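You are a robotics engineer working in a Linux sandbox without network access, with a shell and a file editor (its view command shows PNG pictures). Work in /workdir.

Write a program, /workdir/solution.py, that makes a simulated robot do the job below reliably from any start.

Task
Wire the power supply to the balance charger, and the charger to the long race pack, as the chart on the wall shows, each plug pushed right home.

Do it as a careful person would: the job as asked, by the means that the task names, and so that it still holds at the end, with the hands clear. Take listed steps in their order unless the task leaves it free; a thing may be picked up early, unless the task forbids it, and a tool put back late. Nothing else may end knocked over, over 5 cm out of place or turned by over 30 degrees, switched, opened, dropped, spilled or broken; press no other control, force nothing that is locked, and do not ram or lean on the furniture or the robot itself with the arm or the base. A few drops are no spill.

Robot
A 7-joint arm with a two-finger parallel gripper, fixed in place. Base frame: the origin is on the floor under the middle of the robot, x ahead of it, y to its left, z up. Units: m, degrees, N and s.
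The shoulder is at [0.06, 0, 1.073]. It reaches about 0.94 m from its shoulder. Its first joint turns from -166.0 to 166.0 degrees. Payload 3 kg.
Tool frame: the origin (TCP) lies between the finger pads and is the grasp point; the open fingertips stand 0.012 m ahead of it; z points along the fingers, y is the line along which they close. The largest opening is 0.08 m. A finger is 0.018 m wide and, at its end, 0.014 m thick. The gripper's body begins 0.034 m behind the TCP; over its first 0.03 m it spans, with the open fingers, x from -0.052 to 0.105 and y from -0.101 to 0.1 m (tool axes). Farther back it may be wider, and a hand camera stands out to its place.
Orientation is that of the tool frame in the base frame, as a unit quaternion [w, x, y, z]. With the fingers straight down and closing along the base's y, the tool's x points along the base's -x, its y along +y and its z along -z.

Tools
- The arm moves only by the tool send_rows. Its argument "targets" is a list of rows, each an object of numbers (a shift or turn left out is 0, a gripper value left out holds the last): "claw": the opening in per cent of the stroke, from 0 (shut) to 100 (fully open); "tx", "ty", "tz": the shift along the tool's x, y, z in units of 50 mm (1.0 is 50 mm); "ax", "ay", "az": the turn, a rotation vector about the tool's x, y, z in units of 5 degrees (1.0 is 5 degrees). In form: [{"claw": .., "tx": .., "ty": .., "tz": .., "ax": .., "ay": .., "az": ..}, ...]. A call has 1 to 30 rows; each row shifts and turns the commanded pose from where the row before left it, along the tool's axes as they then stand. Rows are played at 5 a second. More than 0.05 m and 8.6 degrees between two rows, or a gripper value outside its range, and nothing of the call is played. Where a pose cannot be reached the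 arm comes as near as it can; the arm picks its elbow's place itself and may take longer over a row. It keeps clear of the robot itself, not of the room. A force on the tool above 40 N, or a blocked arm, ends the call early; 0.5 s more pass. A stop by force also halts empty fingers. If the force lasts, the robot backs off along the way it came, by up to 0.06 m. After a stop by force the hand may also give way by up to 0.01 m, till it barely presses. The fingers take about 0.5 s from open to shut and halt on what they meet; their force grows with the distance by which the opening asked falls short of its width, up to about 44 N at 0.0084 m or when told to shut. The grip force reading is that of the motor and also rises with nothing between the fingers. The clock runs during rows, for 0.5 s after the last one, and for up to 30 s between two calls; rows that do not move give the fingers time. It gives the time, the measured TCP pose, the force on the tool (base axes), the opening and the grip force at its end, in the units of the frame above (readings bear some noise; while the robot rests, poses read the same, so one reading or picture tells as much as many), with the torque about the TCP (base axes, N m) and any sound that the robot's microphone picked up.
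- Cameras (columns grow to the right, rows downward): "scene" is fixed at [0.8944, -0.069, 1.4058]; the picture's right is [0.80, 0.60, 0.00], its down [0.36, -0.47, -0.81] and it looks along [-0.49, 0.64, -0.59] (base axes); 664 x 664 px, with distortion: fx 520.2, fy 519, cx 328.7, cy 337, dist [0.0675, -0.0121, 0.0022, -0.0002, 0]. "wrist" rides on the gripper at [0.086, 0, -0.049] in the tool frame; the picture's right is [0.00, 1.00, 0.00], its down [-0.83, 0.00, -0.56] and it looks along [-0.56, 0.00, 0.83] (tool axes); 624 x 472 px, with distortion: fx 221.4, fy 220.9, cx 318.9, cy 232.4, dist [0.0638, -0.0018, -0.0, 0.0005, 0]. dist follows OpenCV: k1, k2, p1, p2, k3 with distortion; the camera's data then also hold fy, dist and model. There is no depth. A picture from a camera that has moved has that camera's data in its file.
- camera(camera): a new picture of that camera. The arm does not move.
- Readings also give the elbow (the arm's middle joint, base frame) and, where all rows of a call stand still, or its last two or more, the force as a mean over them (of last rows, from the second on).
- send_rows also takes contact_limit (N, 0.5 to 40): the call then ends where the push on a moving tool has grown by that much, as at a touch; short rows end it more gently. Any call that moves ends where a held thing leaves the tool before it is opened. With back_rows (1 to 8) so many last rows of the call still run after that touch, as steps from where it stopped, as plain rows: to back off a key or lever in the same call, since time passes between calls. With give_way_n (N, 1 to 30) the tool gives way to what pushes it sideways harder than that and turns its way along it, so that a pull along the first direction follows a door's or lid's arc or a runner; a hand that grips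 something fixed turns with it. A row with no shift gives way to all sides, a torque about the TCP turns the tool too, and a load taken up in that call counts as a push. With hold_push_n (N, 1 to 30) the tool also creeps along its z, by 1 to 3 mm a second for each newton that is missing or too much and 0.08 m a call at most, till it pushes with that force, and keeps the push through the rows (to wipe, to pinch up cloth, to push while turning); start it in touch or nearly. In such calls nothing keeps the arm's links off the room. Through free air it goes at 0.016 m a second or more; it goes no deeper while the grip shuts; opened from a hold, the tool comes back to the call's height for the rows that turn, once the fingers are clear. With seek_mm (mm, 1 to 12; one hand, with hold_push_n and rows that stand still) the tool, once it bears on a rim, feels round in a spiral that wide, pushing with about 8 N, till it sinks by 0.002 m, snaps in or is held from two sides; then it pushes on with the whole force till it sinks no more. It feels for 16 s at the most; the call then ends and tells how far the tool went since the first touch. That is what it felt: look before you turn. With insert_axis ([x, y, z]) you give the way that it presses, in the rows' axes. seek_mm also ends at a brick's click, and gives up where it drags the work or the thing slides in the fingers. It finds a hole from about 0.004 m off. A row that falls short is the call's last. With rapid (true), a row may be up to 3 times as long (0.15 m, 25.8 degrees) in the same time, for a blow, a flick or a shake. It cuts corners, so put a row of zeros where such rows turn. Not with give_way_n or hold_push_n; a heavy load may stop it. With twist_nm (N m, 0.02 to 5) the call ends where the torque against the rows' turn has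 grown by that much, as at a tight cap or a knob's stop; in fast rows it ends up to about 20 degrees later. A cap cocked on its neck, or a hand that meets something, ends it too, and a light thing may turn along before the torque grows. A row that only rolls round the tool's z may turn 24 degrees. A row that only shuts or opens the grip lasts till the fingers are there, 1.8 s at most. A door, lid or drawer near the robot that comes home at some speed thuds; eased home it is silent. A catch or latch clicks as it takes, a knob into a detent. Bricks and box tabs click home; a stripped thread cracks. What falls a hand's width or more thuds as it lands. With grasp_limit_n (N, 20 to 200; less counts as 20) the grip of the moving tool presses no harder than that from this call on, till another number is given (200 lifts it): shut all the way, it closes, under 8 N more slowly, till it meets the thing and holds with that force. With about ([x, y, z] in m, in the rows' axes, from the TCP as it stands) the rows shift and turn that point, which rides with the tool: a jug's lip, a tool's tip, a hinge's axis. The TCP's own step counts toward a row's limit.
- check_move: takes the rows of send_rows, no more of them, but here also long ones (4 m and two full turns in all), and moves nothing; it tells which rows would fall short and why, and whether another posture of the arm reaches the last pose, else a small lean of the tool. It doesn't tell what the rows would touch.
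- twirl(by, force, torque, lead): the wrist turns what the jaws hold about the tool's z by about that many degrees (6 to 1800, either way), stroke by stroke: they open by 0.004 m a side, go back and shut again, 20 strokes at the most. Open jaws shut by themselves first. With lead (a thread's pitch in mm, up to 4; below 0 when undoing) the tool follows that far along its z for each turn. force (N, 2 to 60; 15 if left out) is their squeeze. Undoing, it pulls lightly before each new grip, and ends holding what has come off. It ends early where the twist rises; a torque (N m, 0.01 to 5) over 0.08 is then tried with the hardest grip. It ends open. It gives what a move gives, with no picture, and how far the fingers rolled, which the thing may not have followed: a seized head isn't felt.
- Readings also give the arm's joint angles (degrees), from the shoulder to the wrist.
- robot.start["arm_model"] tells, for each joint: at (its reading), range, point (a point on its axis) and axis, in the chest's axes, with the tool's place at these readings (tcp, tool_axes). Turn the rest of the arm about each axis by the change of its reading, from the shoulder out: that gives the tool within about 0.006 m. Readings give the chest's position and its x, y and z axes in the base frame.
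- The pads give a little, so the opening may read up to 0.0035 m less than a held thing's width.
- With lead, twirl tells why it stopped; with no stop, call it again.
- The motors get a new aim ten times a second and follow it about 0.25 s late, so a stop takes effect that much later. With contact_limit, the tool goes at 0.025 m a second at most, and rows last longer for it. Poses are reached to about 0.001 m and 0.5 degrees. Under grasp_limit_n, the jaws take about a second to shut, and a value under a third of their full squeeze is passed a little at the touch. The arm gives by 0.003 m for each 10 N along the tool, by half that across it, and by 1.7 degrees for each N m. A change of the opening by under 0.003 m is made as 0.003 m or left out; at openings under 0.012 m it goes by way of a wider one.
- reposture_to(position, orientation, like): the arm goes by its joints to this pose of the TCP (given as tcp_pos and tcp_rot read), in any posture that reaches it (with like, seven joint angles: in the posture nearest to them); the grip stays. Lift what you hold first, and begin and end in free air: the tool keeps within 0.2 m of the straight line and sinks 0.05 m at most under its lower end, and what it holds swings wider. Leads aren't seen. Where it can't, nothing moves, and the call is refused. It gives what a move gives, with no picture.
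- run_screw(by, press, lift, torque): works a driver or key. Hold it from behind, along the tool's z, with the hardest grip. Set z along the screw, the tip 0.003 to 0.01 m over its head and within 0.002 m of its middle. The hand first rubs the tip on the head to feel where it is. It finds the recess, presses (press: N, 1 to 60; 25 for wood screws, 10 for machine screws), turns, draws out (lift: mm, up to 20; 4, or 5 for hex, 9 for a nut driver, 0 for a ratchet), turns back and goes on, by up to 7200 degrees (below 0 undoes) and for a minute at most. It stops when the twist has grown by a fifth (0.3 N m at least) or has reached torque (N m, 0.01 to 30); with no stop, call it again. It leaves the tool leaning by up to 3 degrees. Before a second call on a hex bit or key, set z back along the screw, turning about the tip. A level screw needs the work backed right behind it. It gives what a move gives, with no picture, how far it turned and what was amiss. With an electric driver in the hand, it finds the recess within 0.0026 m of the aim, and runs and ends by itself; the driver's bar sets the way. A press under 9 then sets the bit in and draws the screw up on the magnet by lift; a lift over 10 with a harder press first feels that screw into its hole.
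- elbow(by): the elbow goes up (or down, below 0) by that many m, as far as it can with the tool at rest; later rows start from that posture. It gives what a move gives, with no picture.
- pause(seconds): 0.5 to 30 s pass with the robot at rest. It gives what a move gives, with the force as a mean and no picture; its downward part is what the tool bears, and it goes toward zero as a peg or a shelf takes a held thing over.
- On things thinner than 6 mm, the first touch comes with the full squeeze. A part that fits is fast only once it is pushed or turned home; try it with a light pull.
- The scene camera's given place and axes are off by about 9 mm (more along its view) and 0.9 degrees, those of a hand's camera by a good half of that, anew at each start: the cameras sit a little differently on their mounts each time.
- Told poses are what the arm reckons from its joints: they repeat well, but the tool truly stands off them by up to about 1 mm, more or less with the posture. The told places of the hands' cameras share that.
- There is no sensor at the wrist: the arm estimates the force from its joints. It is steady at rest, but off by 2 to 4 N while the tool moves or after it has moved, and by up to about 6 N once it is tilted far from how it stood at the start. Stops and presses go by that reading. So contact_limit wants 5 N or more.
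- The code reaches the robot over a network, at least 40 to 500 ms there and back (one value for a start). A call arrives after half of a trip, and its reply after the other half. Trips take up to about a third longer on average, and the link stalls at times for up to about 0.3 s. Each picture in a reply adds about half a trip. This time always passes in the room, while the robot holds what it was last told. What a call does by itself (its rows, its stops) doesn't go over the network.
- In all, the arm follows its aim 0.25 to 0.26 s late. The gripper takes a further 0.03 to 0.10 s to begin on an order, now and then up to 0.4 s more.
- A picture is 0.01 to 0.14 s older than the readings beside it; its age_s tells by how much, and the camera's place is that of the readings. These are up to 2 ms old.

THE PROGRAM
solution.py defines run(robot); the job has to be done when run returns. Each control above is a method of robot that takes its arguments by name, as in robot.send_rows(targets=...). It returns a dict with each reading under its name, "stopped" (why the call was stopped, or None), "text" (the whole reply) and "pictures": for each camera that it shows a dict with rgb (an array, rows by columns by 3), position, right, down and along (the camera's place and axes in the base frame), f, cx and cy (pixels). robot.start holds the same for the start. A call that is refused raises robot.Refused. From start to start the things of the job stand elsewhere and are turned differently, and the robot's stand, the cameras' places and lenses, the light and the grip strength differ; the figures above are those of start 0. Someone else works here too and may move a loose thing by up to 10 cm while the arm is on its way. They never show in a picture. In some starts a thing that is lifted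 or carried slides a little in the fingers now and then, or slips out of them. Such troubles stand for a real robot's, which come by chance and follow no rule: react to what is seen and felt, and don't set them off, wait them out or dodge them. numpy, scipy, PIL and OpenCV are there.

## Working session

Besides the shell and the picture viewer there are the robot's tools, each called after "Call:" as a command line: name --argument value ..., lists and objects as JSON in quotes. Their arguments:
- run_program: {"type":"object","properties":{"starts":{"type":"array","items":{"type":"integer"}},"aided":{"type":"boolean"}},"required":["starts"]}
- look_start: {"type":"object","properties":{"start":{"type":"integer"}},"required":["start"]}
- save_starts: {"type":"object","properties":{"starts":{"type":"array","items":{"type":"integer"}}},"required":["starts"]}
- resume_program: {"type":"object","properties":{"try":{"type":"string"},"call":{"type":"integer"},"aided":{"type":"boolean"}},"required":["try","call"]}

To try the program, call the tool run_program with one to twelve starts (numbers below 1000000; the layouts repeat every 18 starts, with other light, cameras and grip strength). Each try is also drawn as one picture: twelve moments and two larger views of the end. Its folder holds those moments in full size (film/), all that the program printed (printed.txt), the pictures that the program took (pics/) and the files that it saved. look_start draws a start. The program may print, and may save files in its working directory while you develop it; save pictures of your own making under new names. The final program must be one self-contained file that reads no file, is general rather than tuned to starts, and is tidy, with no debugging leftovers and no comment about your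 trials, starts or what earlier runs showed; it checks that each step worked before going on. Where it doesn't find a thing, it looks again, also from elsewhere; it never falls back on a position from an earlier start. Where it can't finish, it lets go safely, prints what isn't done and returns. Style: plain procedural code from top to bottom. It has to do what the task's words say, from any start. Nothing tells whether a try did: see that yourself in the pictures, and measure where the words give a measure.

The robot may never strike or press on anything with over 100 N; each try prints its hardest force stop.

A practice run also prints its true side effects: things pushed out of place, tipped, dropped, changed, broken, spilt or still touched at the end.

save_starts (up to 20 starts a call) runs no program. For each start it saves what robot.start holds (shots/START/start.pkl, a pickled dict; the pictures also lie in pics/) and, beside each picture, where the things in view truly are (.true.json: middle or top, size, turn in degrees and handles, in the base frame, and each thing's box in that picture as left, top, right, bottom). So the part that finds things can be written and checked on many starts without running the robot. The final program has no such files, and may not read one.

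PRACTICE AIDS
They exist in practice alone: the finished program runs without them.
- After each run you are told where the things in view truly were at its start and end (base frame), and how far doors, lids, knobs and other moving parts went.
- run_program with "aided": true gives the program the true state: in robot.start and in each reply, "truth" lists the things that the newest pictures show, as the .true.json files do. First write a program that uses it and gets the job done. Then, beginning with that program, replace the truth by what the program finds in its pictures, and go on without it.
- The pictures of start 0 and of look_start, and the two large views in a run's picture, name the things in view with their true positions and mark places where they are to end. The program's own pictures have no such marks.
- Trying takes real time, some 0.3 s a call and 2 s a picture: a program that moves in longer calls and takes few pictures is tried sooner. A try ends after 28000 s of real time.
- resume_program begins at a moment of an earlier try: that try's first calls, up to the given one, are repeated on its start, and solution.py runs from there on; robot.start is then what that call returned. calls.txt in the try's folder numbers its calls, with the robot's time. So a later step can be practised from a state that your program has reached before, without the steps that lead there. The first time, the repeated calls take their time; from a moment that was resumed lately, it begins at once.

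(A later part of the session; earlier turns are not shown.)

View /workdir/my/z.png

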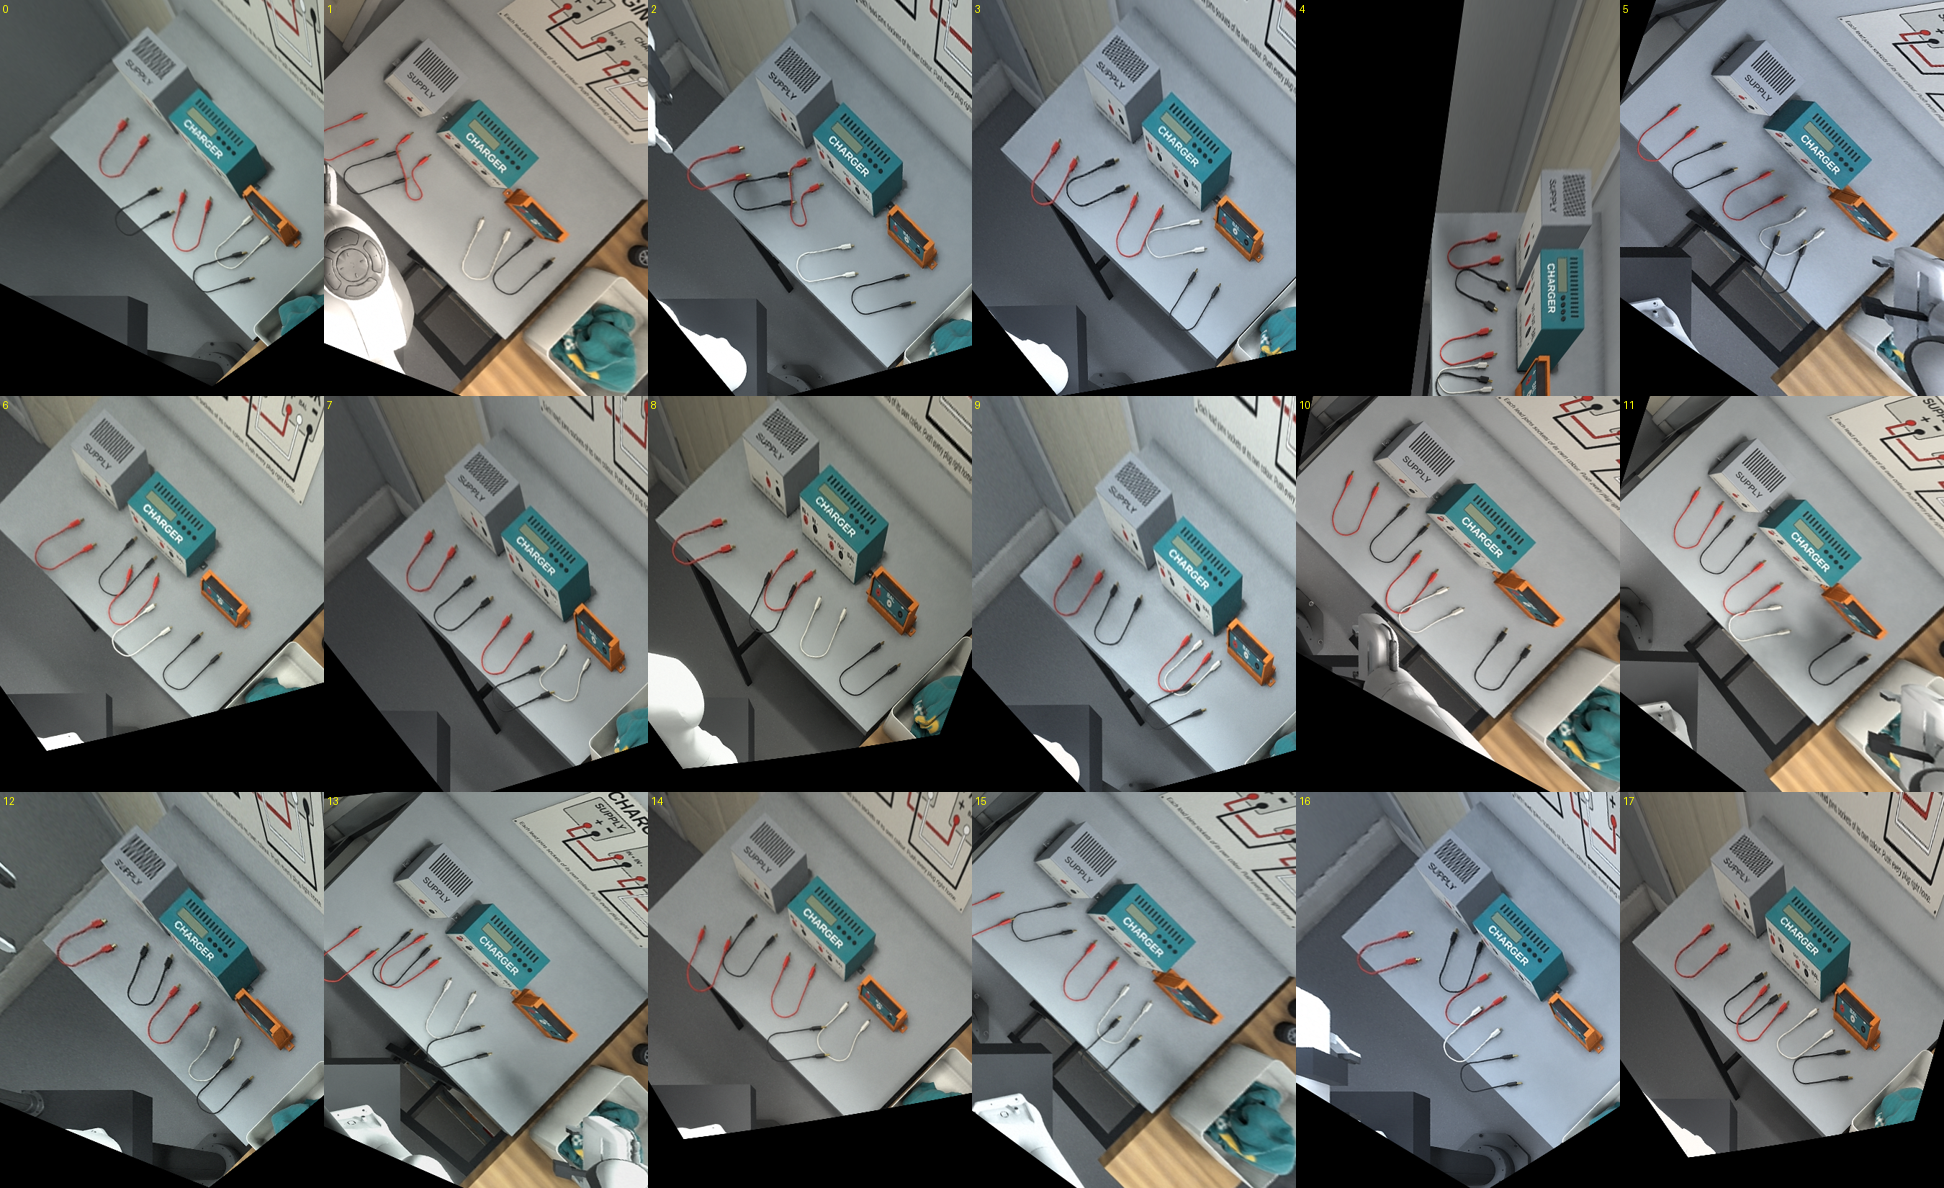

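```bash
cd /workdir; mkdir -p src; cat > src/a_base.py <<'EOF'
"""Wire the supply to the charger, and the charger to the pack, as the wall chart shows.

The hand camera measures the ten sockets and, with them, its own mounting. Then, lead by lead, the
program maps the cables in three dimensions, takes a plug where fingers and hand have room, and
pushes it into its socket until it snaps home. Lengths are in m, angles in radians unless named.
"""
from types import SimpleNamespace

import cv2
import numpy as np
from scipy import ndimage
from scipy.optimize import least_squares, minimize
from scipy.spatial import cKDTree
from scipy.spatial.transform import Rotation

UP = np.array([0.0, 0.0, 1.0])
BENCH_GUESS = 0.75
SOCKET_HEIGHT = 0.042
SOCKET_RADIUS = 0.009

# Along each face, from its first socket to the right: the sockets, and the ends of the housing.
# "beside" is roughly how far that first socket lies from the charger's.
DEVICES = {
    "charger": dict(sockets={"IN +": (0.0, "red"), "IN -": (0.038, "black"), "OUT +": (0.106, "red"),
                             "OUT -": (0.144, "black"), "BAL": (0.182, "white")},
                    ends=(-0.021, 0.206), height=0.078, proud=0.0, beside=0.0),
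    "supply": dict(sockets={"+": (0.0, "red"), "-": (0.040, "black")},
                   ends=(-0.088, 0.069), height=0.084, proud=0.0, beside=-0.153),
    "pack": dict(sockets={"+": (0.0, "red"), "BAL": (0.044, "white"), "-": (0.088, "black")},
                 ends=(-0.033, 0.121), height=0.072, proud=0.006, beside=0.297),
}


class GiveUp(Exception):
    """The job cannot be carried on safely."""


# ---------------------------------------------------------------- geometry

def heading(angle):
    return np.array([np.cos(angle), np.sin(angle), 0.0])


def wrap(angle):
    return (angle + np.pi) % (2 * np.pi) - np.pi


def hand_axes(yaw, tilt=0.0):
    """Tool axes with the fingers down, the camera behind them and the tips tilted forward by tilt."""
    level = np.column_stack([-heading(yaw), heading(yaw + np.pi / 2), -UP])
    return level @ Rotation.from_rotvec([0, -tilt, 0]).as_matrix()


# ---------------------------------------------------------------- moving

def tool_pose(job):
    w, x, y, z = job.reading["tcp_rot"]
    return np.array(job.reading["tcp_pos"], float), Rotation.from_quat([x, y, z, w]).as_matrix()


def rows_between(start, end, step, turn=np.radians(8)):
    (p0, r0), (p1, r1) = start, end
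    spin = Rotation.from_matrix(r0.T @ r1).as_rotvec()
    count = max(1, int(np.ceil(max(np.linalg.norm(p1 - p0) / step, np.linalg.norm(spin) / turn))))
    rows = []
    for i in range(count):
        axes = r0 @ Rotation.from_rotvec(spin * i / count).as_matrix()
        values = np.r_[axes.T @ (p1 - p0) / 0.05, np.degrees(spin) / 5] / count
        rows.append(dict(zip(("tx", "ty", "tz", "ax", "ay", "az"), map(float, values))))
    return rows


def travel(job, poses, step=0.04, opening=None, **limits):
    """Move through the poses. False if a force or a limit of the arm ended the move early."""
    rows = []
    for start, end in zip([job.aim] + poses[:-1], poses):
        rows += rows_between(start, end, step)
    if opening is not None:
        rows[0]["claw"] = float(100 * opening / 0.08)
    job.heard = ""
    for i in range(0, len(rows), 30):
        job.reading = job.robot.send_rows(targets=rows[i:i + 30], **limits)
        job.heard += "".join(line for line in job.reading["text"].split("\n") if line.startswith("heard"))
        if job.reading["stopped"]:
            job.aim = tool_pose(job)
            return False
    job.aim = poses[-1]
    return True


def move(job, position, axes=None, **options):
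    return travel(job, [(np.array(position, float), job.aim[1] if axes is None else axes)], **options)


# ---------------------------------------------------------------- cameras

def as_view(picture):
    return SimpleNamespace(
        rgb=np.asarray(picture["rgb"]), position=np.array(picture["position"], float),
        axes=np.column_stack([picture["right"], picture["down"], picture["along"]]),
        focal=np.array([picture["f"], picture.get("fy", picture["f"])], float),
        centre=np.array([picture["cx"], picture["cy"]], float),
        dist=np.array(picture.get("dist", np.zeros(5)), float))


def remounted(view, mount):
    """The view with the camera shifted by mount[:3] and turned by mount[3:] in its own axes."""
    return SimpleNamespace(**{**vars(view), "position": view.position + view.axes @ mount[:3],
                              "axes": view.axes @ Rotation.from_rotvec(mount[3:]).as_matrix()})


def take_picture(job, camera="wrist"):
    return as_view(job.robot.camera(camera=camera)["pictures"][camera])


def project(view, points):
    """Pixels of points; those behind the camera or far outside its field land off the picture."""
    local = (points - view.position) @ view.axes
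    depth = np.maximum(local[..., 2], 1e-6)
    x, y = np.clip(local[..., 0] / depth, -2.5, 2.5), np.clip(local[..., 1] / depth, -2.5, 2.5)
    k1, k2, p1, p2, k3 = view.dist
    r2 = x * x + y * y
    bounded = np.minimum(r2, 4.0)
    gain = 1 + bounded * (k1 + bounded * (k2 + bounded * k3))
    bent = np.stack([x * gain + 2 * p1 * x * y + p2 * (r2 + 2 * x * x),
                     y * gain + 2 * p2 * x * y + p1 * (r2 + 2 * y * y)], -1)
    return np.where(local[..., 2:] > 1e-3, bent * view.focal + view.centre, -1000.0)


def sample(image, pixels, outside=0):
    pixels = pixels.astype(np.float32)
    return cv2.remap(image, pixels[..., 0], pixels[..., 1], cv2.INTER_LINEAR, borderValue=(outside,) * 4)


def plane_grid(origin, along_columns, along_rows, columns, rows):
    i, j = np.meshgrid(np.arange(columns), np.arange(rows))
    return origin + i[..., None] * along_columns + j[..., None] * along_rows


def camera_pose(place, yaw, tilt):
    """The tool pose that puts the hand camera at place."""
    axes = hand_axes(yaw, tilt)
    return place - axes @ np.array([0.086, 0.0, -0.049]), axes


EOF
cat > src/b_survey.py <<'EOF'
# ---------------------------------------------------------------- finding the sockets

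def spot_charger(view):
    """The charger's first socket and its facing, from the olive display in its teal top; or None."""
    cell = 0.002
    grid = plane_grid(np.array([-1.1, -1.1, BENCH_GUESS + DEVICES["charger"]["height"]]),
                      np.array([cell, 0, 0]), np.array([0, cell, 0]), 1100, 1100)
    red, green, blue = np.moveaxis(sample(view.rgb, project(view, grid)).astype(np.float32), -1, 0)
    teal = (np.minimum(green, blue) - red > 0.22 * (green + red) + 4).astype(np.uint8)
    contours, family = cv2.findContours(teal, cv2.RETR_CCOMP, cv2.CHAIN_APPROX_NONE)
    best, least = None, 0.6
    for contour, (_, _, _, parent) in zip(contours, family[0] if contours else []):
        if parent < 0 or len(contour) < 40 or cv2.contourArea(contours[parent]) * cell ** 2 < 0.015:
            continue
        inside = cv2.drawContours(np.zeros_like(teal), [contour], 0, 1, -1) > 0
        points = grid[inside][:, :2]
        spread, axes = np.linalg.eigh(np.cov(points.T))
        short, long = np.sqrt(12 * spread)
        misfit = abs(np.log(long / 0.083)) + abs(np.log(short / 0.030)) \
            + abs(np.log(len(points) * cell ** 2 / (long * short)))
        if misfit < least and np.median(green[inside]) > 1.03 * np.median(blue[inside]):
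            middle = np.append(points.mean(0), BENCH_GUESS + SOCKET_HEIGHT)
            inward = axes[:, 0] * np.sign(axes[:, 0] @ middle[:2])
            yaw = np.arctan2(inward[1], inward[0])
            best, least = (middle - 0.057 * heading(yaw) + 0.056 * heading(yaw + np.pi / 2), yaw), misfit
    return best


def locate_charger(job):
    """Try the first pictures, then look round with the hand camera from where the hand stands."""
    for camera in ("scene", "wrist"):
        found = spot_charger(as_view(job.robot.start["pictures"][camera]))
        if found:
            return found
    position = job.aim[0]
    first = np.arctan2(position[1], position[0])
    for swing in np.radians([0, -35, -70, -35, 0, 35]):
        move(job, 0.47 * heading(first + swing) + (BENCH_GUESS + 0.35) * UP, hand_axes(first + swing), opening=0.08)
        for camera in ("scene", "wrist"):
            found = spot_charger(take_picture(job, camera))
            if found:
                return found
    raise GiveUp("the charger was not found")


def socket_place(face, offset):
    """face is (x, y, z of the first socket, yaw of the way in)."""
    return face[:3] + offset * heading(face[3] - np.pi / 2)


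def socket_match(view, middle, yaw, colour, half_width, half_height, cell):
    """How well each point of a patch of the face round middle looks like a socket, and the points."""
    margin = round((0.0065 if colour == "white" else SOCKET_RADIUS + 0.002) / cell)
    radius = np.hypot(*np.mgrid[-margin:margin + 1, -margin:margin + 1]) * cell
    hole, collar, rim = (np.clip((radius - r) / max(0.0008, 2 * cell) + 0.5, 0, 1)
                         for r in (0.002, 0.0029, SOCKET_RADIUS))
    pattern = {"red": collar - rim, "black": rim + 0.3 * (hole - collar), "white": hole}[colour]
    columns, rows = round(half_width / cell) + margin, round(half_height / cell) + margin
    right, down = cell * heading(yaw - np.pi / 2), -cell * UP
    grid = plane_grid(middle - columns * right - rows * down, right, down, 2 * columns + 1, 2 * rows + 1)
    patch = sample(view.rgb.astype(np.float32), project(view, grid))
    channel = patch[..., 0] - patch[..., 1] if colour == "red" else patch[..., 1]
    score = cv2.matchTemplate(np.ascontiguousarray(channel), pattern.astype(np.float32), cv2.TM_CCOEFF_NORMED)
    redness = cv2.blur((patch[..., 0] - patch[..., 1]) / (patch[..., 0] + patch[..., 1] + 1), (margin, margin))
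    inner = (slice(margin, -margin),) * 2
    return np.where((redness[inner] > 0.2) == (colour == "red"), score, 0), grid[inner]


def spot_face(view, name, guess):
    """The face whose red and black sockets are spaced as this device's, near guess; or None."""
    sockets = [s for s in DEVICES[name]["sockets"].values() if s[1] != "white"]
    span = sockets[-1][0]
    found = {}
    for colour in ("red", "black"):
        score, grid = socket_match(view, socket_place(guess, span / 2), guess[3], colour,
                                   span / 2 + 0.06, 0.035, 0.0007)
        peaks = (score > 0.55) & (score == ndimage.maximum_filter(score, 13))
        rays = grid[peaks] - view.position
        found[colour] = view.position + rays * (guess[2] - view.position[2]) / rays[:, 2:], score[peaks]
    best, most = None, 0.0
    for first in found["red"][0]:
        for last in found["black"][0]:
            yaw = np.arctan2(*(last - first)[1::-1]) + np.pi / 2
            scale = np.linalg.norm(last - first) / span
            if abs(scale - 1) > 0.2 or abs(wrap(yaw - guess[3])) > np.radians(25):
                continue
            face = np.append(first, guess[3] + wrap(yaw - guess[3]))
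            scores = [found[colour][1][np.linalg.norm(found[colour][0] - socket_place(face, offset * scale), axis=1)
                                       < 0.005].max(initial=0) for offset, colour in sockets]
            if min(scores) > 0 and sum(scores) > most:
                best, most = face, sum(scores)
    return best


def socket_pixel(view, place, yaw, colour, reach):
    """The pixel of the socket's middle, sought within reach of place; None if it is not clearly seen."""
    score, grid = socket_match(view, place, yaw, colour, reach, reach, 0.00025)
    j, i = np.unravel_index(score.argmax(), score.shape)
    if score[j, i] < 0.8 or not (0 < j < len(score) - 1 and 0 < i < len(score) - 1):
        return None
    middle = grid[j, i].copy()
    for before, after, stride in ((score[j, i - 1], score[j, i + 1], grid[j, i + 1] - grid[j, i]),
                                  (score[j - 1, i], score[j + 1, i], grid[j + 1, i] - grid[j, i])):
        middle += stride * 0.5 * (before - after) / (before - 2 * score[j, i] + after - 1e-9)
    return project(view, middle)


def adjust(job, views, reach):
    """Fit the faces and the camera's mounting to the sockets seen. Gives the good sightings per device."""
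    names = list(job.faces)
    sightings = []
    for name, view in views:
        for offset, colour in DEVICES[name]["sockets"].values():
            face = job.faces[name]
            pixel = socket_pixel(remounted(view, job.mount), socket_place(face, offset), face[3], colour, reach)
            if pixel is not None:
                sightings.append((name, view, offset, pixel))
    start = np.concatenate([job.mount] + [job.faces[name] for name in names])

    def misfit(values):
        faces = dict(zip(names, values[6:].reshape(-1, 4)))
        pixels = [project(remounted(view, values[:6]), socket_place(faces[name], offset)) - pixel
                  for name, view, offset, pixel in sightings]
        return np.concatenate(pixels + [values[:3] * 40, values[3:6] * 20, values[6:] - start[6:],
                                        np.diff(values[8::4]) * 300])

    fit = least_squares(misfit, start, loss="soft_l1", f_scale=0.4, x_scale=0.002)
    job.mount = fit.x[:6]
    job.faces = dict(zip(names, fit.x[6:].reshape(-1, 4)))
    errors = np.linalg.norm(fit.fun[:2 * len(sightings)].reshape(-1, 2), axis=1)
    return {name: sum(s[0] == name and error < 1.5 for s, error in zip(sightings, errors)) for name in names}


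def view_face(job, name, face, swing, tilt, distance):
    """A picture of a face from above and before it, with the fingers out of the way."""
    middle = socket_place(face, max(offset for offset, _ in DEVICES[name]["sockets"].values()) / 2)
    yaw, slope = face[3] + swing, np.radians(51) - 0.8 * tilt
    position, axes = camera_pose(middle + distance * (np.sin(slope) * UP - np.cos(slope) * heading(yaw)), yaw, tilt)
    above = np.append(position[:2], max(position[2], job.aim[0][2]))
    travel(job, [(above, axes), (position, axes)], opening=0.012)
    return take_picture(job)


def survey(job):
    """Measure the three faces, the height of the bench and how the hand camera sits."""
    first, yaw = locate_charger(job)
    guess = np.append(first, yaw)
    views = []
    for name, device in DEVICES.items():
        if name != "charger":
            guess = np.append(socket_place(job.faces["charger"], device["beside"]), job.faces["charger"][3])
        for shift, distance in ((0, 0.17), (0, 0.21), (-0.04, 0.19), (0.04, 0.19)):
            near = np.append(socket_place(guess, shift), guess[3])
            view = view_face(job, name, near, 0.0, np.radians(15), distance)
            face = spot_face(remounted(view, job.mount), name, near)
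            if face is not None:
                break
        else:
            raise GiveUp(f"the sockets of the {name} were not found")
        job.faces[name] = face
        views.append((name, view))
        adjust(job, views, 0.004)
        for count, (swing, tilt, distance) in enumerate(((-30, 28, 0.16), (30, 0, 0.16), (-15, 5, 0.16), (15, 25, 0.16))):
            views.append((name, view_face(job, name, job.faces[name], *np.radians([swing, tilt]), distance)))
            adjust(job, views, 0.008)
            if count and adjust(job, views, 0.002)[name] >= 2.5 * len(device["sockets"]):
                break
        else:
            raise GiveUp(f"the sockets of the {name} could not be measured")
    job.bench = np.mean([face[2] for face in job.faces.values()]) - SOCKET_HEIGHT


EOF
cat > my/t_spot.py <<'EOF'
import pickle,time
exec(open('src/a_base.py').read()+open('src/b_survey.py').read())
for i in range(18):
    d=pickle.load(open(f'shots/{i}/start.pkl','rb'))
    o=[]
    for c in ('scene','wrist'):
        t=time.time(); f=spot_charger(as_view(d['pictures'][c]))
        o.append(f and (f[0].round(3),round(np.degrees(f[1]),1)))
    print(i,o,round(time.time()-t,2))
EOF
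python3 my/t_spot.py
```

```text
0 [(array([0.381, 0.66 , 0.792]), np.float64(45.2)), None] 0.3
1 [(array([0.264, 0.624, 0.792]), np.float64(45.8)), None] 0.44
2 [(array([0.373, 0.616, 0.792]), np.float64(44.9)), None] 0.29
3 [(array([0.387, 0.643, 0.792]), np.float64(45.4)), None] 0.26
4 [(array([0.579, 0.286, 0.792]), np.float64(1.2)), None] 0.31
5 [(array([0.371, 0.621, 0.792]), np.float64(44.4)), (array([0.376, 0.599, 0.792]), np.float64(45.2))] 0.36
6 [(array([0.267, 0.693, 0.792]), np.float64(45.5)), None] 0.32
7 [(array([0.404, 0.602, 0.792]), np.float64(45.4)), None] 0.32
8 [(array([0.336, 0.713, 0.792]), np.float64(44.8)), None] 0.32
9 [(array([0.417, 0.568, 0.792]), np.float64(44.7)), None] 0.3
10 [(array([0.33 , 0.657, 0.792]), np.float64(45.8)), None] 0.24
11 [(array([0.344, 0.617, 0.792]), np.float64(43.9)), None] 0.29
12 [(array([0.355, 0.635, 0.792]), np.float64(45.1)), (array([0.354, 0.637, 0.792]), np.float64(44.6))] 0.25
13 [(array([0.3  , 0.594, 0.792]), np.float64(45.3)), None] 0.3
14 [(array([0.301, 0.67 , 0.792]), np.float64(45.1)), None] 0.33
15 [(array([0.289, 0.647, 0.792]), np.float64(45.2)), None] 0.92
16 [(array([0.405, 0.622, 0.792]), np.float64(45.0)), None] 0.31
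17 [(array([0.313, 0.645, 0.792]), np.float64(45.2)), None] 1.12
```

```bash
cd /workdir; cat src/a_base.py src/b_survey.py > solution.py; cat >> solution.py <<'EOF'
import pickle
def run(robot):
    job=SimpleNamespace(robot=robot,reading=robot.start,mount=np.zeros(6),faces={})
    job.aim=tool_pose(job)
    g=locate_charger(job)
    survey(job)
    c=job.faces['charger']; r=heading(c[3]-np.pi/2); n=heading(c[3])
    print('guess err',(g[0]-c[:3])@r,(g[0]-c[:3])@n)
    print('mount',job.mount[:3].round(4),np.degrees(job.mount[3:]).round(2),'bench',job.bench,job.reading['time_s'])
    for k,f in job.faces.items(): print(k,f[:3].round(4),np.degrees(f[3]).round(2),round((f[:3]-c[:3])@r,4),round((f[:3]-c[:3])@n,4))
    log=[]
    for u,v,h,t in ((0.35,0.12,0.22,-15),(0.28,0.2,0.22,-10),(0.15,0.12,0.22,-15),(0.08,0.2,0.22,-10),(-0.05,0.12,0.22,-15),(-0.12,0.2,0.22,-10),(-0.22,0.12,0.22,-15)):
        P=c[:3]+u*r-v*n; P[2]=job.bench+h
        ok=move(job,*camera_pose(P,c[3],np.radians(t)))
        rep=robot.camera(camera='wrist')
        print(u,v,ok,job.reading['stopped'],(tool_pose(job)[0]-job.aim[0]).round(4),job.reading['joint angles'])
        log.append((as_view(rep['pictures']['wrist']),rep.get('truth')))
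    print(robot.check_move(targets=[dict(tx=-6)]))
    print(robot.check_move(targets=[dict(tx=1)]))
    print(robot.check_move(targets=[dict(az=30)]))
    pickle.dump((job.faces,job.mount,job.bench,log),open('log.pkl','wb'))
EOF
```

```text
(no output)
```

Call:
run_program --starts '[0,1,2,4,6,7,8,9,10,13,15,16]' --aided true

```text
start 0: the program ran to its end; ended at 46 s after 35 calls; force stops 0; side effects: none; picture: runs/005_start0/film.png
truly, at the start (base frame, m): red charging lead middle [0.129, 0.648, 0.753]; red lead plug middle [0.158, 0.759, 0.755], turned -37.0 degrees; red lead plug middle [0.226, 0.708, 0.755], turned -37.0 degrees; black charging lead middle [0.187, 0.458, 0.751]; black lead plug middle [0.261, 0.544, 0.755], turned -62.0 degrees; black lead plug middle [0.3, 0.47, 0.755], turned -62.0 degrees; red charging lead middle [0.358, 0.414, 0.753]; red lead plug middle [0.347, 0.528, 0.755], turned -16.0 degrees; red lead plug middle [0.428, 0.505, 0.755], turned -16.0 degrees; white charging lead middle [0.505, 0.354, 0.753]; white lead plug middle [0.554, 0.453, 0.755], turned -48.0 degrees; white lead plug middle [0.61, 0.391, 0.755], turned -48.0 degrees; black charging lead middle [0.438, 0.273, 0.753]; black lead plug middle [0.528, 0.343, 0.756], turned -74.0 degrees; black lead plug middle [0.552, 0.262, 0.755], turned -74.0 degrees
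truly, at the end (base frame, m): red charging lead middle [0.129, 0.648, 0.753]; red lead plug middle [0.158, 0.759, 0.755], turned -37.0 degrees; red lead plug middle [0.226, 0.708, 0.755], turned -37.0 degrees; black charging lead middle [0.187, 0.458, 0.751]; black lead plug middle [0.261, 0.544, 0.755], turned -62.0 degrees; black lead plug middle [0.3, 0.47, 0.755], turned -62.0 degrees; red charging lead middle [0.358, 0.414, 0.753]; red lead plug middle [0.347, 0.528, 0.755], turned -16.0 degrees; red lead plug middle [0.428, 0.505, 0.755], turned -16.0 degrees; white charging lead middle [0.505, 0.354, 0.753]; white lead plug middle [0.554, 0.453, 0.755], turned -48.0 degrees; white lead plug middle [0.61, 0.391, 0.755], turned -48.0 degrees; black charging lead middle [0.438, 0.273, 0.753]; black lead plug middle [0.528, 0.343, 0.756], turned -74.0 degrees; black lead plug middle [0.552, 0.262, 0.755], turned -74.0 degrees
y 0.002 m and 51.0 degrees; another posture of the arm reaches the last pose)', 'truth': [{'name': 'red charging lead', 'centre': [0.129, 0.648, 0.753], 'corners': [[0.08, 0.622, 0.752], [0.122, 0.592, 0.752], [0.208, 0.685, 0.755], [0.141, 0.735, 0.755]], 'top_z': 0.755}, {'name': 'red lead plug', 'centre': [0.158, 0.759, 0.755], 'size': [0.012, 0.011, 0.045], 'yaw': -37.0, 'tilt': 90, 'foot_top_z': [0.75, 0.761]}, {'name': 'red lead plug', 'centre': [0.226, 0.708, 0.755], 'size': [0.012, 0.011, 0.045], 'yaw': -37.0, 'tilt': 90, 'foot_top_z': [0.75, 0.761]}, {'name': 'black charging lead', 'centre': [0.187, 0.458, 0.751], 'corners': [[0.164, 0.408, 0.748], [0.274, 0.456, 0.755], [0.235, 0.531, 0.755], [0.129, 0.465, 0.75]], 'top_z': 0.755}, {'name': 'black lead plug', 'centre': [0.261, 0.544, 0.755], 'size': [0.012, 0.011, 0.045], 'yaw': -62.0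, 'tilt': 90, 'foot_top_z': [0.75, 0.761]}, {'name': 'black lead plug', 'centre': [0.3, 0.47, 0.755], 'size': [0.012, 0.011, 0.045], 'yaw': -62.0, 'tilt': 90, 'foot_top_z': [0.75, 0.761]}, {'name': 'red charging lead', 'centre': [0.358, 0.414, 0.753], 'corners': [[0.322, 0.373, 0.752], [0.371, 0.359, 0.752], [0.419, 0.476, 0.755], [0.339, 0.5, 0.755]], 'top_z': 0.755}, {'name': 'red lead plug', 'centre': [0.347, 0.528, 0.755], 'size': [0.012, 0.011, 0.045], 'yaw': -16.0, 'tilt': 90, 'foot_top_z': [0.75, 0.761]}, {'name': 'red lead plug', 'centre': [0.428, 0.505, 0.755], 'size': [0.012, 0.011, 0.045], 'yaw': -16.0, 'tilt': 90, 'foot_top_z': [0.75, 0.761]}, {'name': 'white charging lead', 'centre': [0.505, 0.354, 0.753], 'corners': [[0.495, 0.299, 0.752], [0.59, 0.373, 0.755], [0.534, 0.436, 0.755], [0.448, 0.346, 0.752]], 'top_z': 0.755}, {'name': 'white lead plug', 'centre': [0.554, 0.453, 0.755], 'size': [0.012, 0.011, 0.039], 'yaw': -48.0, 'tilt': 90, 'foot_top_z': [0.75, 0.761]}, {'name': 'white lead plug', 'centre': [0.61, 0.391, 0.755], 'size': [0.012, 0.011, 0.039], 'yaw': -48.0, 'tilt': 90, 'foot_top_z': [0.75, 0.761]}, {'name': 'black charging lead', 'centre': [0.438, 0.273, 0.753], 'corners': [[0.406, 0.228, 0.752], [0.523, 0.254, 0.755], [0.499, 0.335, 0.756], [0.383, 0.29, 0.752]], 'top_z': 0.757}, {'name': 'black lead plug', 'centre': [0.528, 0.343, 0.756], 'size': [0.012, 0.011, 0.045], 'yaw': -74.0, 'tilt': 88, 'foot_top_z': [0.75, 0.762]}, {'name': 'black lead plug', 'centre': [0.552, 0.262, 0.755], 'size': [0.012, 0.011, 0.045], 'yaw': -74.0, 'tilt': 90, 'foot_top_z': [0.75, 0.761]}], 'pictures': {}}

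start 1: the program ran to its end; ended at 43 s after 37 calls; force stops 0; side effects: none; picture: runs/005_start1/film.png
truly, at the start (base frame, m): red charging lead middle [-0.045, 0.617, 0.753]; red lead plug middle [0.035, 0.697, 0.755], turned -67.0 degrees; red lead plug middle [0.068, 0.62, 0.755], turned -67.0 degrees; black charging lead middle [0.045, 0.514, 0.752]; black lead plug middle [0.134, 0.586, 0.755], turned -73.0 degrees; black lead plug middle [0.159, 0.505, 0.755], turned -73.0 degrees; red charging lead middle [0.177, 0.516, 0.756]; red lead plug middle [0.174, 0.634, 0.755], turned -51.0 degrees; red lead plug middle [0.227, 0.569, 0.755], turned -51.0 degrees; white charging lead middle [0.386, 0.27, 0.753]; white lead plug middle [0.39, 0.381, 0.755], turned -24.0 degrees; white lead plug middle [0.466, 0.346, 0.755], turned -24.0 degrees; black charging lead middle [0.483, 0.224, 0.753]; black lead plug middle [0.534, 0.326, 0.755], turned -48.0 degrees; black lead plug middle [0.59, 0.263, 0.755], turned -48.0 degrees
truly, at the end (base frame, m): red charging lead middle [-0.045, 0.617, 0.753]; red lead plug middle [0.035, 0.697, 0.755], turned -67.0 degrees; red lead plug middle [0.068, 0.62, 0.755], turned -67.0 degrees; black charging lead middle [0.045, 0.514, 0.752]; black lead plug middle [0.134, 0.586, 0.755], turned -73.0 degrees; black lead plug middle [0.159, 0.505, 0.755], turned -73.0 degrees; red charging lead middle [0.177, 0.516, 0.756]; red lead plug middle [0.174, 0.634, 0.755], turned -51.0 degrees; red lead plug middle [0.227, 0.569, 0.755], turned -51.0 degrees; black charging lead middle [0.483, 0.224, 0.753]; black lead plug middle [0.534, 0.326, 0.755], turned -48.0 degrees; black lead plug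 middle [0.59, 0.263, 0.755], turned -48.0 degrees
01 m and 55.0 degrees; another posture of the arm reaches the last pose)', 'truth': [{'name': 'red charging lead', 'centre': [-0.045, 0.617, 0.753], 'corners': [[-0.081, 0.572, 0.752], [0.041, 0.608, 0.755], [0.008, 0.686, 0.755], [-0.101, 0.619, 0.752]], 'top_z': 0.755}, {'name': 'red lead plug', 'centre': [0.035, 0.697, 0.755], 'size': [0.012, 0.011, 0.045], 'yaw': -67.0, 'tilt': 90, 'foot_top_z': [0.75, 0.761]}, {'name': 'red lead plug', 'centre': [0.068, 0.62, 0.755], 'size': [0.012, 0.011, 0.045], 'yaw': -67.0, 'tilt': 90, 'foot_top_z': [0.75, 0.761]}, {'name': 'black charging lead', 'centre': [0.045, 0.514, 0.752], 'corners': [[0.014, 0.469, 0.752], [0.13, 0.497, 0.755], [0.105, 0.577, 0.755], [-0.01, 0.531, 0.752]], 'top_z': 0.755}, {'name': 'black lead plug', 'centre': [0.134, 0.586, 0.755], 'size': [0.012, 0.011, 0.045], 'yaw': -73.0, 'tilt': 90, 'foot_top_z': [0.75, 0.761]}, {'name': 'black lead plug', 'centre': [0.159, 0.505, 0.755], 'size': [0.012, 0.011, 0.045], 'yaw': -73.0, 'tilt': 90, 'foot_top_z': [0.75, 0.761]}, {'name': 'red charging lead', 'centre': [0.177, 0.516, 0.756], 'corners': [[0.186, 0.45, 0.753], [0.215, 0.454, 0.752], [0.151, 0.616, 0.755], [0.145, 0.61, 0.756]], 'top_z': 0.761}, {'name': 'red lead plug', 'centre': [0.174, 0.634, 0.755], 'size': [0.012, 0.011, 0.045], 'yaw': -51.0, 'tilt': 90, 'foot_top_z': [0.75, 0.761]}, {'name': 'red lead plug', 'centre': [0.227, 0.569, 0.755], 'size': [0.012, 0.011, 0.045], 'yaw': -51.0, 'tilt': 90, 'foot_top_z': [0.75, 0.761]}, {'name': 'white charging lead', 'centre': [0.386, 0.27, 0.753], 'corners': [[0.337, 0.24, 0.752], [0.399, 0.216, 0.752], [0.455, 0.322, 0.755], [0.379, 0.357, 0.755]], 'top_z': 0.755}, {'name': 'white lead plug', 'centre': [0.39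, 0.381, 0.755], 'size': [0.012, 0.011, 0.039], 'yaw': -24.0, 'tilt': 90, 'foot_top_z': [0.75, 0.761]}, {'name': 'white lead plug', 'centre': [0.466, 0.346, 0.755], 'size': [0.012, 0.011, 0.039], 'yaw': -24.0, 'tilt': 90, 'foot_top_z': [0.75, 0.761]}, {'name': 'black charging lead', 'centre': [0.483, 0.224, 0.753], 'corners': [[0.474, 0.169, 0.752], [0.568, 0.243, 0.755], [0.512, 0.306, 0.755], [0.426, 0.216, 0.752]], 'top_z': 0.755}, {'name': 'black lead plug', 'centre': [0.534, 0.326, 0.755], 'size': [0.012, 0.011, 0.045], 'yaw': -48.0, 'tilt': 90, 'foot_top_z': [0.75, 0.761]}, {'name': 'black lead plug', 'centre': [0.59, 0.263, 0.755], 'size': [0.012, 0.011, 0.045], 'yaw': -48.0, 'tilt': 90, 'foot_top_z': [0.75, 0.761]}], 'pictures': {}}

start 2: the program ran to its end; ended at 44 s after 37 calls; force stops 0; side effects: none; picture: runs/005_start2/film.png
truly, at the start (base frame, m): red charging lead middle [0.023, 0.589, 0.752]; red lead plug middle [0.116, 0.655, 0.755], turned -76.0 degrees; red lead plug middle [0.136, 0.573, 0.755], turned -76.0 degrees; black charging lead middle [0.162, 0.523, 0.753]; black lead plug middle [0.262, 0.578, 0.755], turned -83.0 degrees; black lead plug middle [0.272, 0.495, 0.755], turned -83.0 degrees; red charging lead middle [0.293, 0.501, 0.756]; red lead plug middle [0.318, 0.617, 0.755], turned -64.0 degrees; red lead plug middle [0.355, 0.541, 0.755], turned -64.0 degrees; white charging lead middle [0.352, 0.307, 0.753]; white lead plug middle [0.447, 0.363, 0.755], turned -82.0 degrees; white lead plug middle [0.459, 0.28, 0.755], turned -82.0 degrees; black charging lead middle [0.517, 0.209, 0.753]; black lead plug middle [0.612, 0.273, 0.755], turned -77.0 degrees; black lead plug middle [0.63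, 0.191, 0.755], turned -77.0 degrees
truly, at the end (base frame, m): red charging lead middle [0.023, 0.589, 0.752]; red lead plug middle [0.116, 0.655, 0.755], turned -76.0 degrees; red lead plug middle [0.136, 0.573, 0.755], turned -76.0 degrees; black charging lead middle [0.162, 0.523, 0.753]; black lead plug middle [0.262, 0.578, 0.755], turned -83.0 degrees; black lead plug middle [0.272, 0.495, 0.755], turned -83.0 degrees; red charging lead middle [0.293, 0.501, 0.756]; red lead plug middle [0.318, 0.617, 0.755], turned -64.0 degrees; red lead plug middle [0.355, 0.541, 0.755], turned -64.0 degrees; white charging lead middle [0.352, 0.307, 0.753]; white lead plug middle [0.447, 0.363, 0.755], turned -82.0 degrees; white lead plug middle [0.459, 0.28, 0.755], turned -82.0 degrees; black charging lead middle [0.517, 0.209, 0.753]; black lead plug middle [0.612, 0.273, 0.755], turned -77.0 degrees; black lead plug middle [0.63, 0.191, 0.755], turned -77.0 degrees
.0 m and 40.0 degrees; another posture of the arm reaches the last pose)', 'truth': [{'name': 'red charging lead', 'centre': [0.023, 0.589, 0.752], 'corners': [[-0.015, 0.548, 0.751], [0.107, 0.566, 0.755], [0.088, 0.648, 0.755], [-0.031, 0.6, 0.752]], 'top_z': 0.755}, {'name': 'red lead plug', 'centre': [0.116, 0.655, 0.755], 'size': [0.012, 0.011, 0.045], 'yaw': -76.0, 'tilt': 90, 'foot_top_z': [0.75, 0.761]}, {'name': 'red lead plug', 'centre': [0.136, 0.573, 0.755], 'size': [0.012, 0.011, 0.045], 'yaw': -76.0, 'tilt': 90, 'foot_top_z': [0.75, 0.761]}, {'name': 'black charging lead', 'centre': [0.162, 0.523, 0.753], 'corners': [[0.123, 0.484, 0.752], [0.243, 0.491, 0.755], [0.233, 0.574, 0.755], [0.111, 0.549, 0.752]], 'top_z': 0.755}, {'name': 'black lead plug', 'centre': [0.262, 0.578, 0.755], 'size':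 [0.012, 0.011, 0.045], 'yaw': -83.0, 'tilt': 90, 'foot_top_z': [0.75, 0.761]}, {'name': 'black lead plug', 'centre': [0.272, 0.495, 0.755], 'size': [0.012, 0.011, 0.045], 'yaw': -83.0, 'tilt': 90, 'foot_top_z': [0.75, 0.761]}, {'name': 'red charging lead', 'centre': [0.293, 0.501, 0.756], 'corners': [[0.286, 0.434, 0.753], [0.316, 0.432, 0.752], [0.291, 0.604, 0.755], [0.281, 0.597, 0.756]], 'top_z': 0.761}, {'name': 'red lead plug', 'centre': [0.318, 0.617, 0.755], 'size': [0.012, 0.011, 0.045], 'yaw': -64.0, 'tilt': 90, 'foot_top_z': [0.75, 0.761]}, {'name': 'red lead plug', 'centre': [0.355, 0.541, 0.755], 'size': [0.012, 0.011, 0.045], 'yaw': -64.0, 'tilt': 90, 'foot_top_z': [0.75, 0.761]}, {'name': 'white charging lead', 'centre': [0.352, 0.307, 0.753], 'corners': [[0.314, 0.267, 0.752], [0.433, 0.276, 0.755], [0.421, 0.36, 0.755], [0.3, 0.332, 0.752]], 'top_z': 0.755}, {'name': 'white lead plug', 'centre': [0.447, 0.363, 0.755], 'size': [0.012, 0.011, 0.039], 'yaw': -82.0, 'tilt': 90, 'foot_top_z': [0.75, 0.761]}, {'name': 'white lead plug', 'centre': [0.459, 0.28, 0.755], 'size': [0.012, 0.011, 0.039], 'yaw': -82.0, 'tilt': 90, 'foot_top_z': [0.75, 0.761]}, {'name': 'black charging lead', 'centre': [0.517, 0.209, 0.753], 'corners': [[0.482, 0.167, 0.752], [0.601, 0.185, 0.755], [0.583, 0.267, 0.755], [0.464, 0.231, 0.752]], 'top_z': 0.755}, {'name': 'black lead plug', 'centre': [0.612, 0.273, 0.755], 'size': [0.012, 0.011, 0.045], 'yaw': -77.0, 'tilt': 90, 'foot_top_z': [0.75, 0.761]}, {'name': 'black lead plug', 'centre': [0.63, 0.191, 0.755], 'size': [0.012, 0.011, 0.045], 'yaw': -77.0, 'tilt': 90, 'foot_top_z': [0.75, 0.761]}], 'pictures': {}}

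start 4: the program ran to its end; ended at 58 s after 37 calls; force stops 0; side effects: none; picture: runs/005_start4/film.png
truly, at the start (base frame, m): red charging lead middle [0.416, 0.511, 0.753]; red lead plug middle [0.516, 0.566, 0.755], turned -83.0 degrees; red lead plug middle [0.526, 0.482, 0.755], turned -83.0 degrees; black charging lead middle [0.438, 0.408, 0.753]; black lead plug middle [0.55, 0.388, 0.755], turned -122.0 degrees; black lead plug middle [0.506, 0.316, 0.755], turned -122.0 degrees; red charging lead middle [0.388, 0.17, 0.753]; red lead plug middle [0.484, 0.232, 0.755], turned -79.0 degrees; red lead plug middle [0.5, 0.149, 0.755], turned -79.0 degrees; white charging lead middle [0.379, 0.066, 0.753]; white lead plug middle [0.474, 0.112, 0.755], turned -90.0 degrees; white lead plug middle [0.489, 0.028, 0.755], turned -87.0 degrees; black charging lead middle [0.37, 0.044, 0.753]; black lead plug middle [0.483, 0.062, 0.755], turned -102.0 degrees; black lead plug middle [0.463, -0.02, 0.755], turned -103.0 degrees
truly, at the end (base frame, m): red charging lead middle [0.416, 0.511, 0.753]; red lead plug middle [0.516, 0.566, 0.755], turned -83.0 degrees; red lead plug middle [0.526, 0.482, 0.755], turned -83.0 degrees; black charging lead middle [0.438, 0.408, 0.753]; black lead plug middle [0.55, 0.388, 0.755], turned -122.0 degrees; black lead plug middle [0.506, 0.316, 0.755], turned -122.0 degrees; red charging lead middle [0.388, 0.17, 0.753]; red lead plug middle [0.484, 0.232, 0.755], turned -79.0 degrees; red lead plug middle [0.5, 0.149, 0.755], turned -79.0 degrees; white charging lead middle [0.379, 0.066, 0.753]; white lead plug middle [0.474, 0.112, 0.755], turned -90.0 degrees; white lead plug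 middle [0.489, 0.028, 0.755], turned -87.0 degrees; black charging lead middle [0.37, 0.044, 0.753]; black lead plug middle [0.483, 0.062, 0.755], turned -102.0 degrees; black lead plug middle [0.463, -0.02, 0.755], turned -103.0 degrees
 m and 49.0 degrees; another posture of the arm reaches the last pose)', 'truth': [{'name': 'red charging lead', 'centre': [0.416, 0.511, 0.753], 'corners': [[0.363, 0.529, 0.752], [0.37, 0.478, 0.752], [0.497, 0.479, 0.755], [0.487, 0.562, 0.755]], 'top_z': 0.755}, {'name': 'red lead plug', 'centre': [0.516, 0.566, 0.755], 'size': [0.012, 0.011, 0.045], 'yaw': -83.0, 'tilt': 90, 'foot_top_z': [0.75, 0.761]}, {'name': 'red lead plug', 'centre': [0.526, 0.482, 0.755], 'size': [0.012, 0.011, 0.045], 'yaw': -83.0, 'tilt': 90, 'foot_top_z': [0.75, 0.761]}, {'name': 'black charging lead', 'centre': [0.438, 0.408, 0.753], 'corners': [[0.384, 0.402, 0.752], [0.481, 0.332, 0.755], [0.525, 0.403, 0.755], [0.415, 0.461, 0.752]], 'top_z': 0.755}, {'name': 'black lead plug', 'centre': [0.55, 0.388, 0.755], 'size': [0.012, 0.011, 0.045], 'yaw': -122.0, 'tilt': 90, 'foot_top_z': [0.75, 0.761]}, {'name': 'black lead plug', 'centre': [0.506, 0.316, 0.755], 'size': [0.012, 0.011, 0.045], 'yaw': -122.0, 'tilt': 90, 'foot_top_z': [0.75, 0.761]}, {'name': 'red charging lead', 'centre': [0.388, 0.17, 0.753], 'corners': [[0.334, 0.184, 0.752], [0.344, 0.133, 0.752], [0.471, 0.144, 0.755], [0.455, 0.226, 0.755]], 'top_z': 0.755}, {'name': 'red lead plug', 'centre': [0.484, 0.232, 0.755], 'size': [0.012, 0.011, 0.045], 'yaw': -79.0, 'tilt': 90, 'foot_top_z': [0.75, 0.761]}, {'name': 'red lead plug', 'centre': [0.5, 0.149, 0.755], 'size': [0.012, 0.011, 0.045], 'yaw': -79.0, 'tilt': 90, 'foot_top_z': [0.75, 0.761]}, {'name': 'white charging lead', 'centre': [0.379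, 0.066, 0.753], 'corners': [[0.328, 0.098, 0.752], [0.339, 0.032, 0.752], [0.463, 0.027, 0.755], [0.447, 0.112, 0.755]], 'top_z': 0.755}, {'name': 'white lead plug', 'centre': [0.474, 0.112, 0.755], 'size': [0.012, 0.011, 0.039], 'yaw': -90.0, 'tilt': 90, 'foot_top_z': [0.75, 0.761]}, {'name': 'white lead plug', 'centre': [0.489, 0.028, 0.755], 'size': [0.012, 0.011, 0.039], 'yaw': -87.0, 'tilt': 90, 'foot_top_z': [0.75, 0.761]}, {'name': 'black charging lead', 'centre': [0.37, 0.044, 0.753], 'corners': [[0.32, 0.02, 0.753], [0.435, -0.013, 0.755], [0.454, 0.068, 0.755], [0.331, 0.085, 0.755]], 'top_z': 0.755}, {'name': 'black lead plug', 'centre': [0.483, 0.062, 0.755], 'size': [0.012, 0.011, 0.045], 'yaw': -102.0, 'tilt': 90, 'foot_top_z': [0.75, 0.761]}, {'name': 'black lead plug', 'centre': [0.463, -0.02, 0.755], 'size': [0.012, 0.011, 0.045], 'yaw': -103.0, 'tilt': 90, 'foot_top_z': [0.75, 0.761]}], 'pictures': {}}

start 6: the program ran to its end; ended at 45 s after 37 calls; force stops 0; side effects: none; picture: runs/005_start6/film.png
truly, at the start (base frame, m): red charging lead middle [0.014, 0.643, 0.753]; red lead plug middle [0.089, 0.729, 0.755], turned -63.0 degrees; red lead plug middle [0.127, 0.655, 0.755], turned -63.0 degrees; black charging lead middle [0.208, 0.563, 0.753]; black lead plug middle [0.253, 0.668, 0.755], turned -45.0 degrees; black lead plug middle [0.313, 0.608, 0.755], turned -45.0 degrees; red charging lead middle [0.236, 0.473, 0.753]; red lead plug middle [0.247, 0.577, 0.755], turned -18.0 degrees; red lead plug middle [0.327, 0.551, 0.755], turned -18.0 degrees; white charging lead middle [0.248, 0.377, 0.752]; white lead plug middle [0.31, 0.469, 0.755], turned -56.0 degrees; white lead plug middle [0.357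, 0.399, 0.755], turned -56.0 degrees; black charging lead middle [0.4, 0.274, 0.753]; black lead plug middle [0.45, 0.377, 0.755], turned -47.0 degrees; black lead plug middle [0.507, 0.315, 0.755], turned -47.0 degrees
truly, at the end (base frame, m): red charging lead middle [0.014, 0.643, 0.753]; red lead plug middle [0.089, 0.729, 0.755], turned -63.0 degrees; red lead plug middle [0.127, 0.655, 0.755], turned -63.0 degrees; black charging lead middle [0.208, 0.563, 0.753]; black lead plug middle [0.253, 0.668, 0.755], turned -45.0 degrees; black lead plug middle [0.313, 0.608, 0.755], turned -45.0 degrees; red charging lead middle [0.236, 0.473, 0.753]; red lead plug middle [0.247, 0.577, 0.755], turned -18.0 degrees; red lead plug middle [0.327, 0.551, 0.755], turned -18.0 degrees; white charging lead middle [0.248, 0.377, 0.752]; white lead plug middle [0.31, 0.469, 0.755], turned -56.0 degrees; white lead plug middle [0.357, 0.399, 0.755], turned -56.0 degrees; black charging lead middle [0.4, 0.274, 0.753]; black lead plug middle [0.45, 0.377, 0.755], turned -47.0 degrees; black lead plug middle [0.507, 0.315, 0.755], turned -47.0 degrees
.002 m and 59.0 degrees; another posture of the arm reaches the last pose)', 'truth': [{'name': 'red charging lead', 'centre': [0.014, 0.643, 0.753], 'corners': [[-0.018, 0.596, 0.752], [0.101, 0.641, 0.755], [0.063, 0.716, 0.755], [-0.042, 0.642, 0.752]], 'top_z': 0.755}, {'name': 'red lead plug', 'centre': [0.089, 0.729, 0.755], 'size': [0.012, 0.011, 0.045], 'yaw': -63.0, 'tilt': 90, 'foot_top_z': [0.75, 0.761]}, {'name': 'red lead plug', 'centre': [0.127, 0.655, 0.755], 'size': [0.012, 0.011, 0.045], 'yaw': -63.0, 'tilt': 90, 'foot_top_z': [0.75, 0.761]}, {'name': 'black charging lead', 'centre': [0.208, 0.563, 0.753], 'corners':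 [[0.151, 0.553, 0.752], [0.201, 0.509, 0.752], [0.292, 0.587, 0.755], [0.233, 0.647, 0.755]], 'top_z': 0.755}, {'name': 'black lead plug', 'centre': [0.253, 0.668, 0.755], 'size': [0.012, 0.011, 0.045], 'yaw': -45.0, 'tilt': 90, 'foot_top_z': [0.75, 0.761]}, {'name': 'black lead plug', 'centre': [0.313, 0.608, 0.755], 'size': [0.012, 0.011, 0.045], 'yaw': -45.0, 'tilt': 90, 'foot_top_z': [0.75, 0.761]}, {'name': 'red charging lead', 'centre': [0.236, 0.473, 0.753], 'corners': [[0.18, 0.453, 0.752], [0.217, 0.42, 0.752], [0.318, 0.523, 0.755], [0.238, 0.549, 0.755]], 'top_z': 0.755}, {'name': 'red lead plug', 'centre': [0.247, 0.577, 0.755], 'size': [0.012, 0.011, 0.045], 'yaw': -18.0, 'tilt': 90, 'foot_top_z': [0.75, 0.761]}, {'name': 'red lead plug', 'centre': [0.327, 0.551, 0.755], 'size': [0.012, 0.011, 0.045], 'yaw': -18.0, 'tilt': 90, 'foot_top_z': [0.75, 0.761]}, {'name': 'white charging lead', 'centre': [0.248, 0.377, 0.752], 'corners': [[0.23, 0.325, 0.752], [0.334, 0.384, 0.755], [0.288, 0.454, 0.755], [0.19, 0.378, 0.752]], 'top_z': 0.755}, {'name': 'white lead plug', 'centre': [0.31, 0.469, 0.755], 'size': [0.012, 0.011, 0.039], 'yaw': -56.0, 'tilt': 90, 'foot_top_z': [0.75, 0.761]}, {'name': 'white lead plug', 'centre': [0.357, 0.399, 0.755], 'size': [0.012, 0.011, 0.039], 'yaw': -56.0, 'tilt': 90, 'foot_top_z': [0.75, 0.761]}, {'name': 'black charging lead', 'centre': [0.4, 0.274, 0.753], 'corners': [[0.391, 0.22, 0.752], [0.485, 0.295, 0.755], [0.428, 0.357, 0.755], [0.343, 0.266, 0.752]], 'top_z': 0.755}, {'name': 'black lead plug', 'centre': [0.45, 0.377, 0.755], 'size': [0.012, 0.011, 0.045], 'yaw': -47.0, 'tilt': 90, 'foot_top_z': [0.75, 0.761]}, {'name': 'black lead plug', 'centre': [0.507, 0.315, 0.755], 'size': [0.012, 0.011, 0.045], 'yaw': -47.0, 'tilt':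 90, 'foot_top_z': [0.75, 0.761]}], 'pictures': {}}

start 7: the program ran to its end; ended at 50 s after 37 calls; force stops 0; side effects: none; picture: runs/005_start7/film.png
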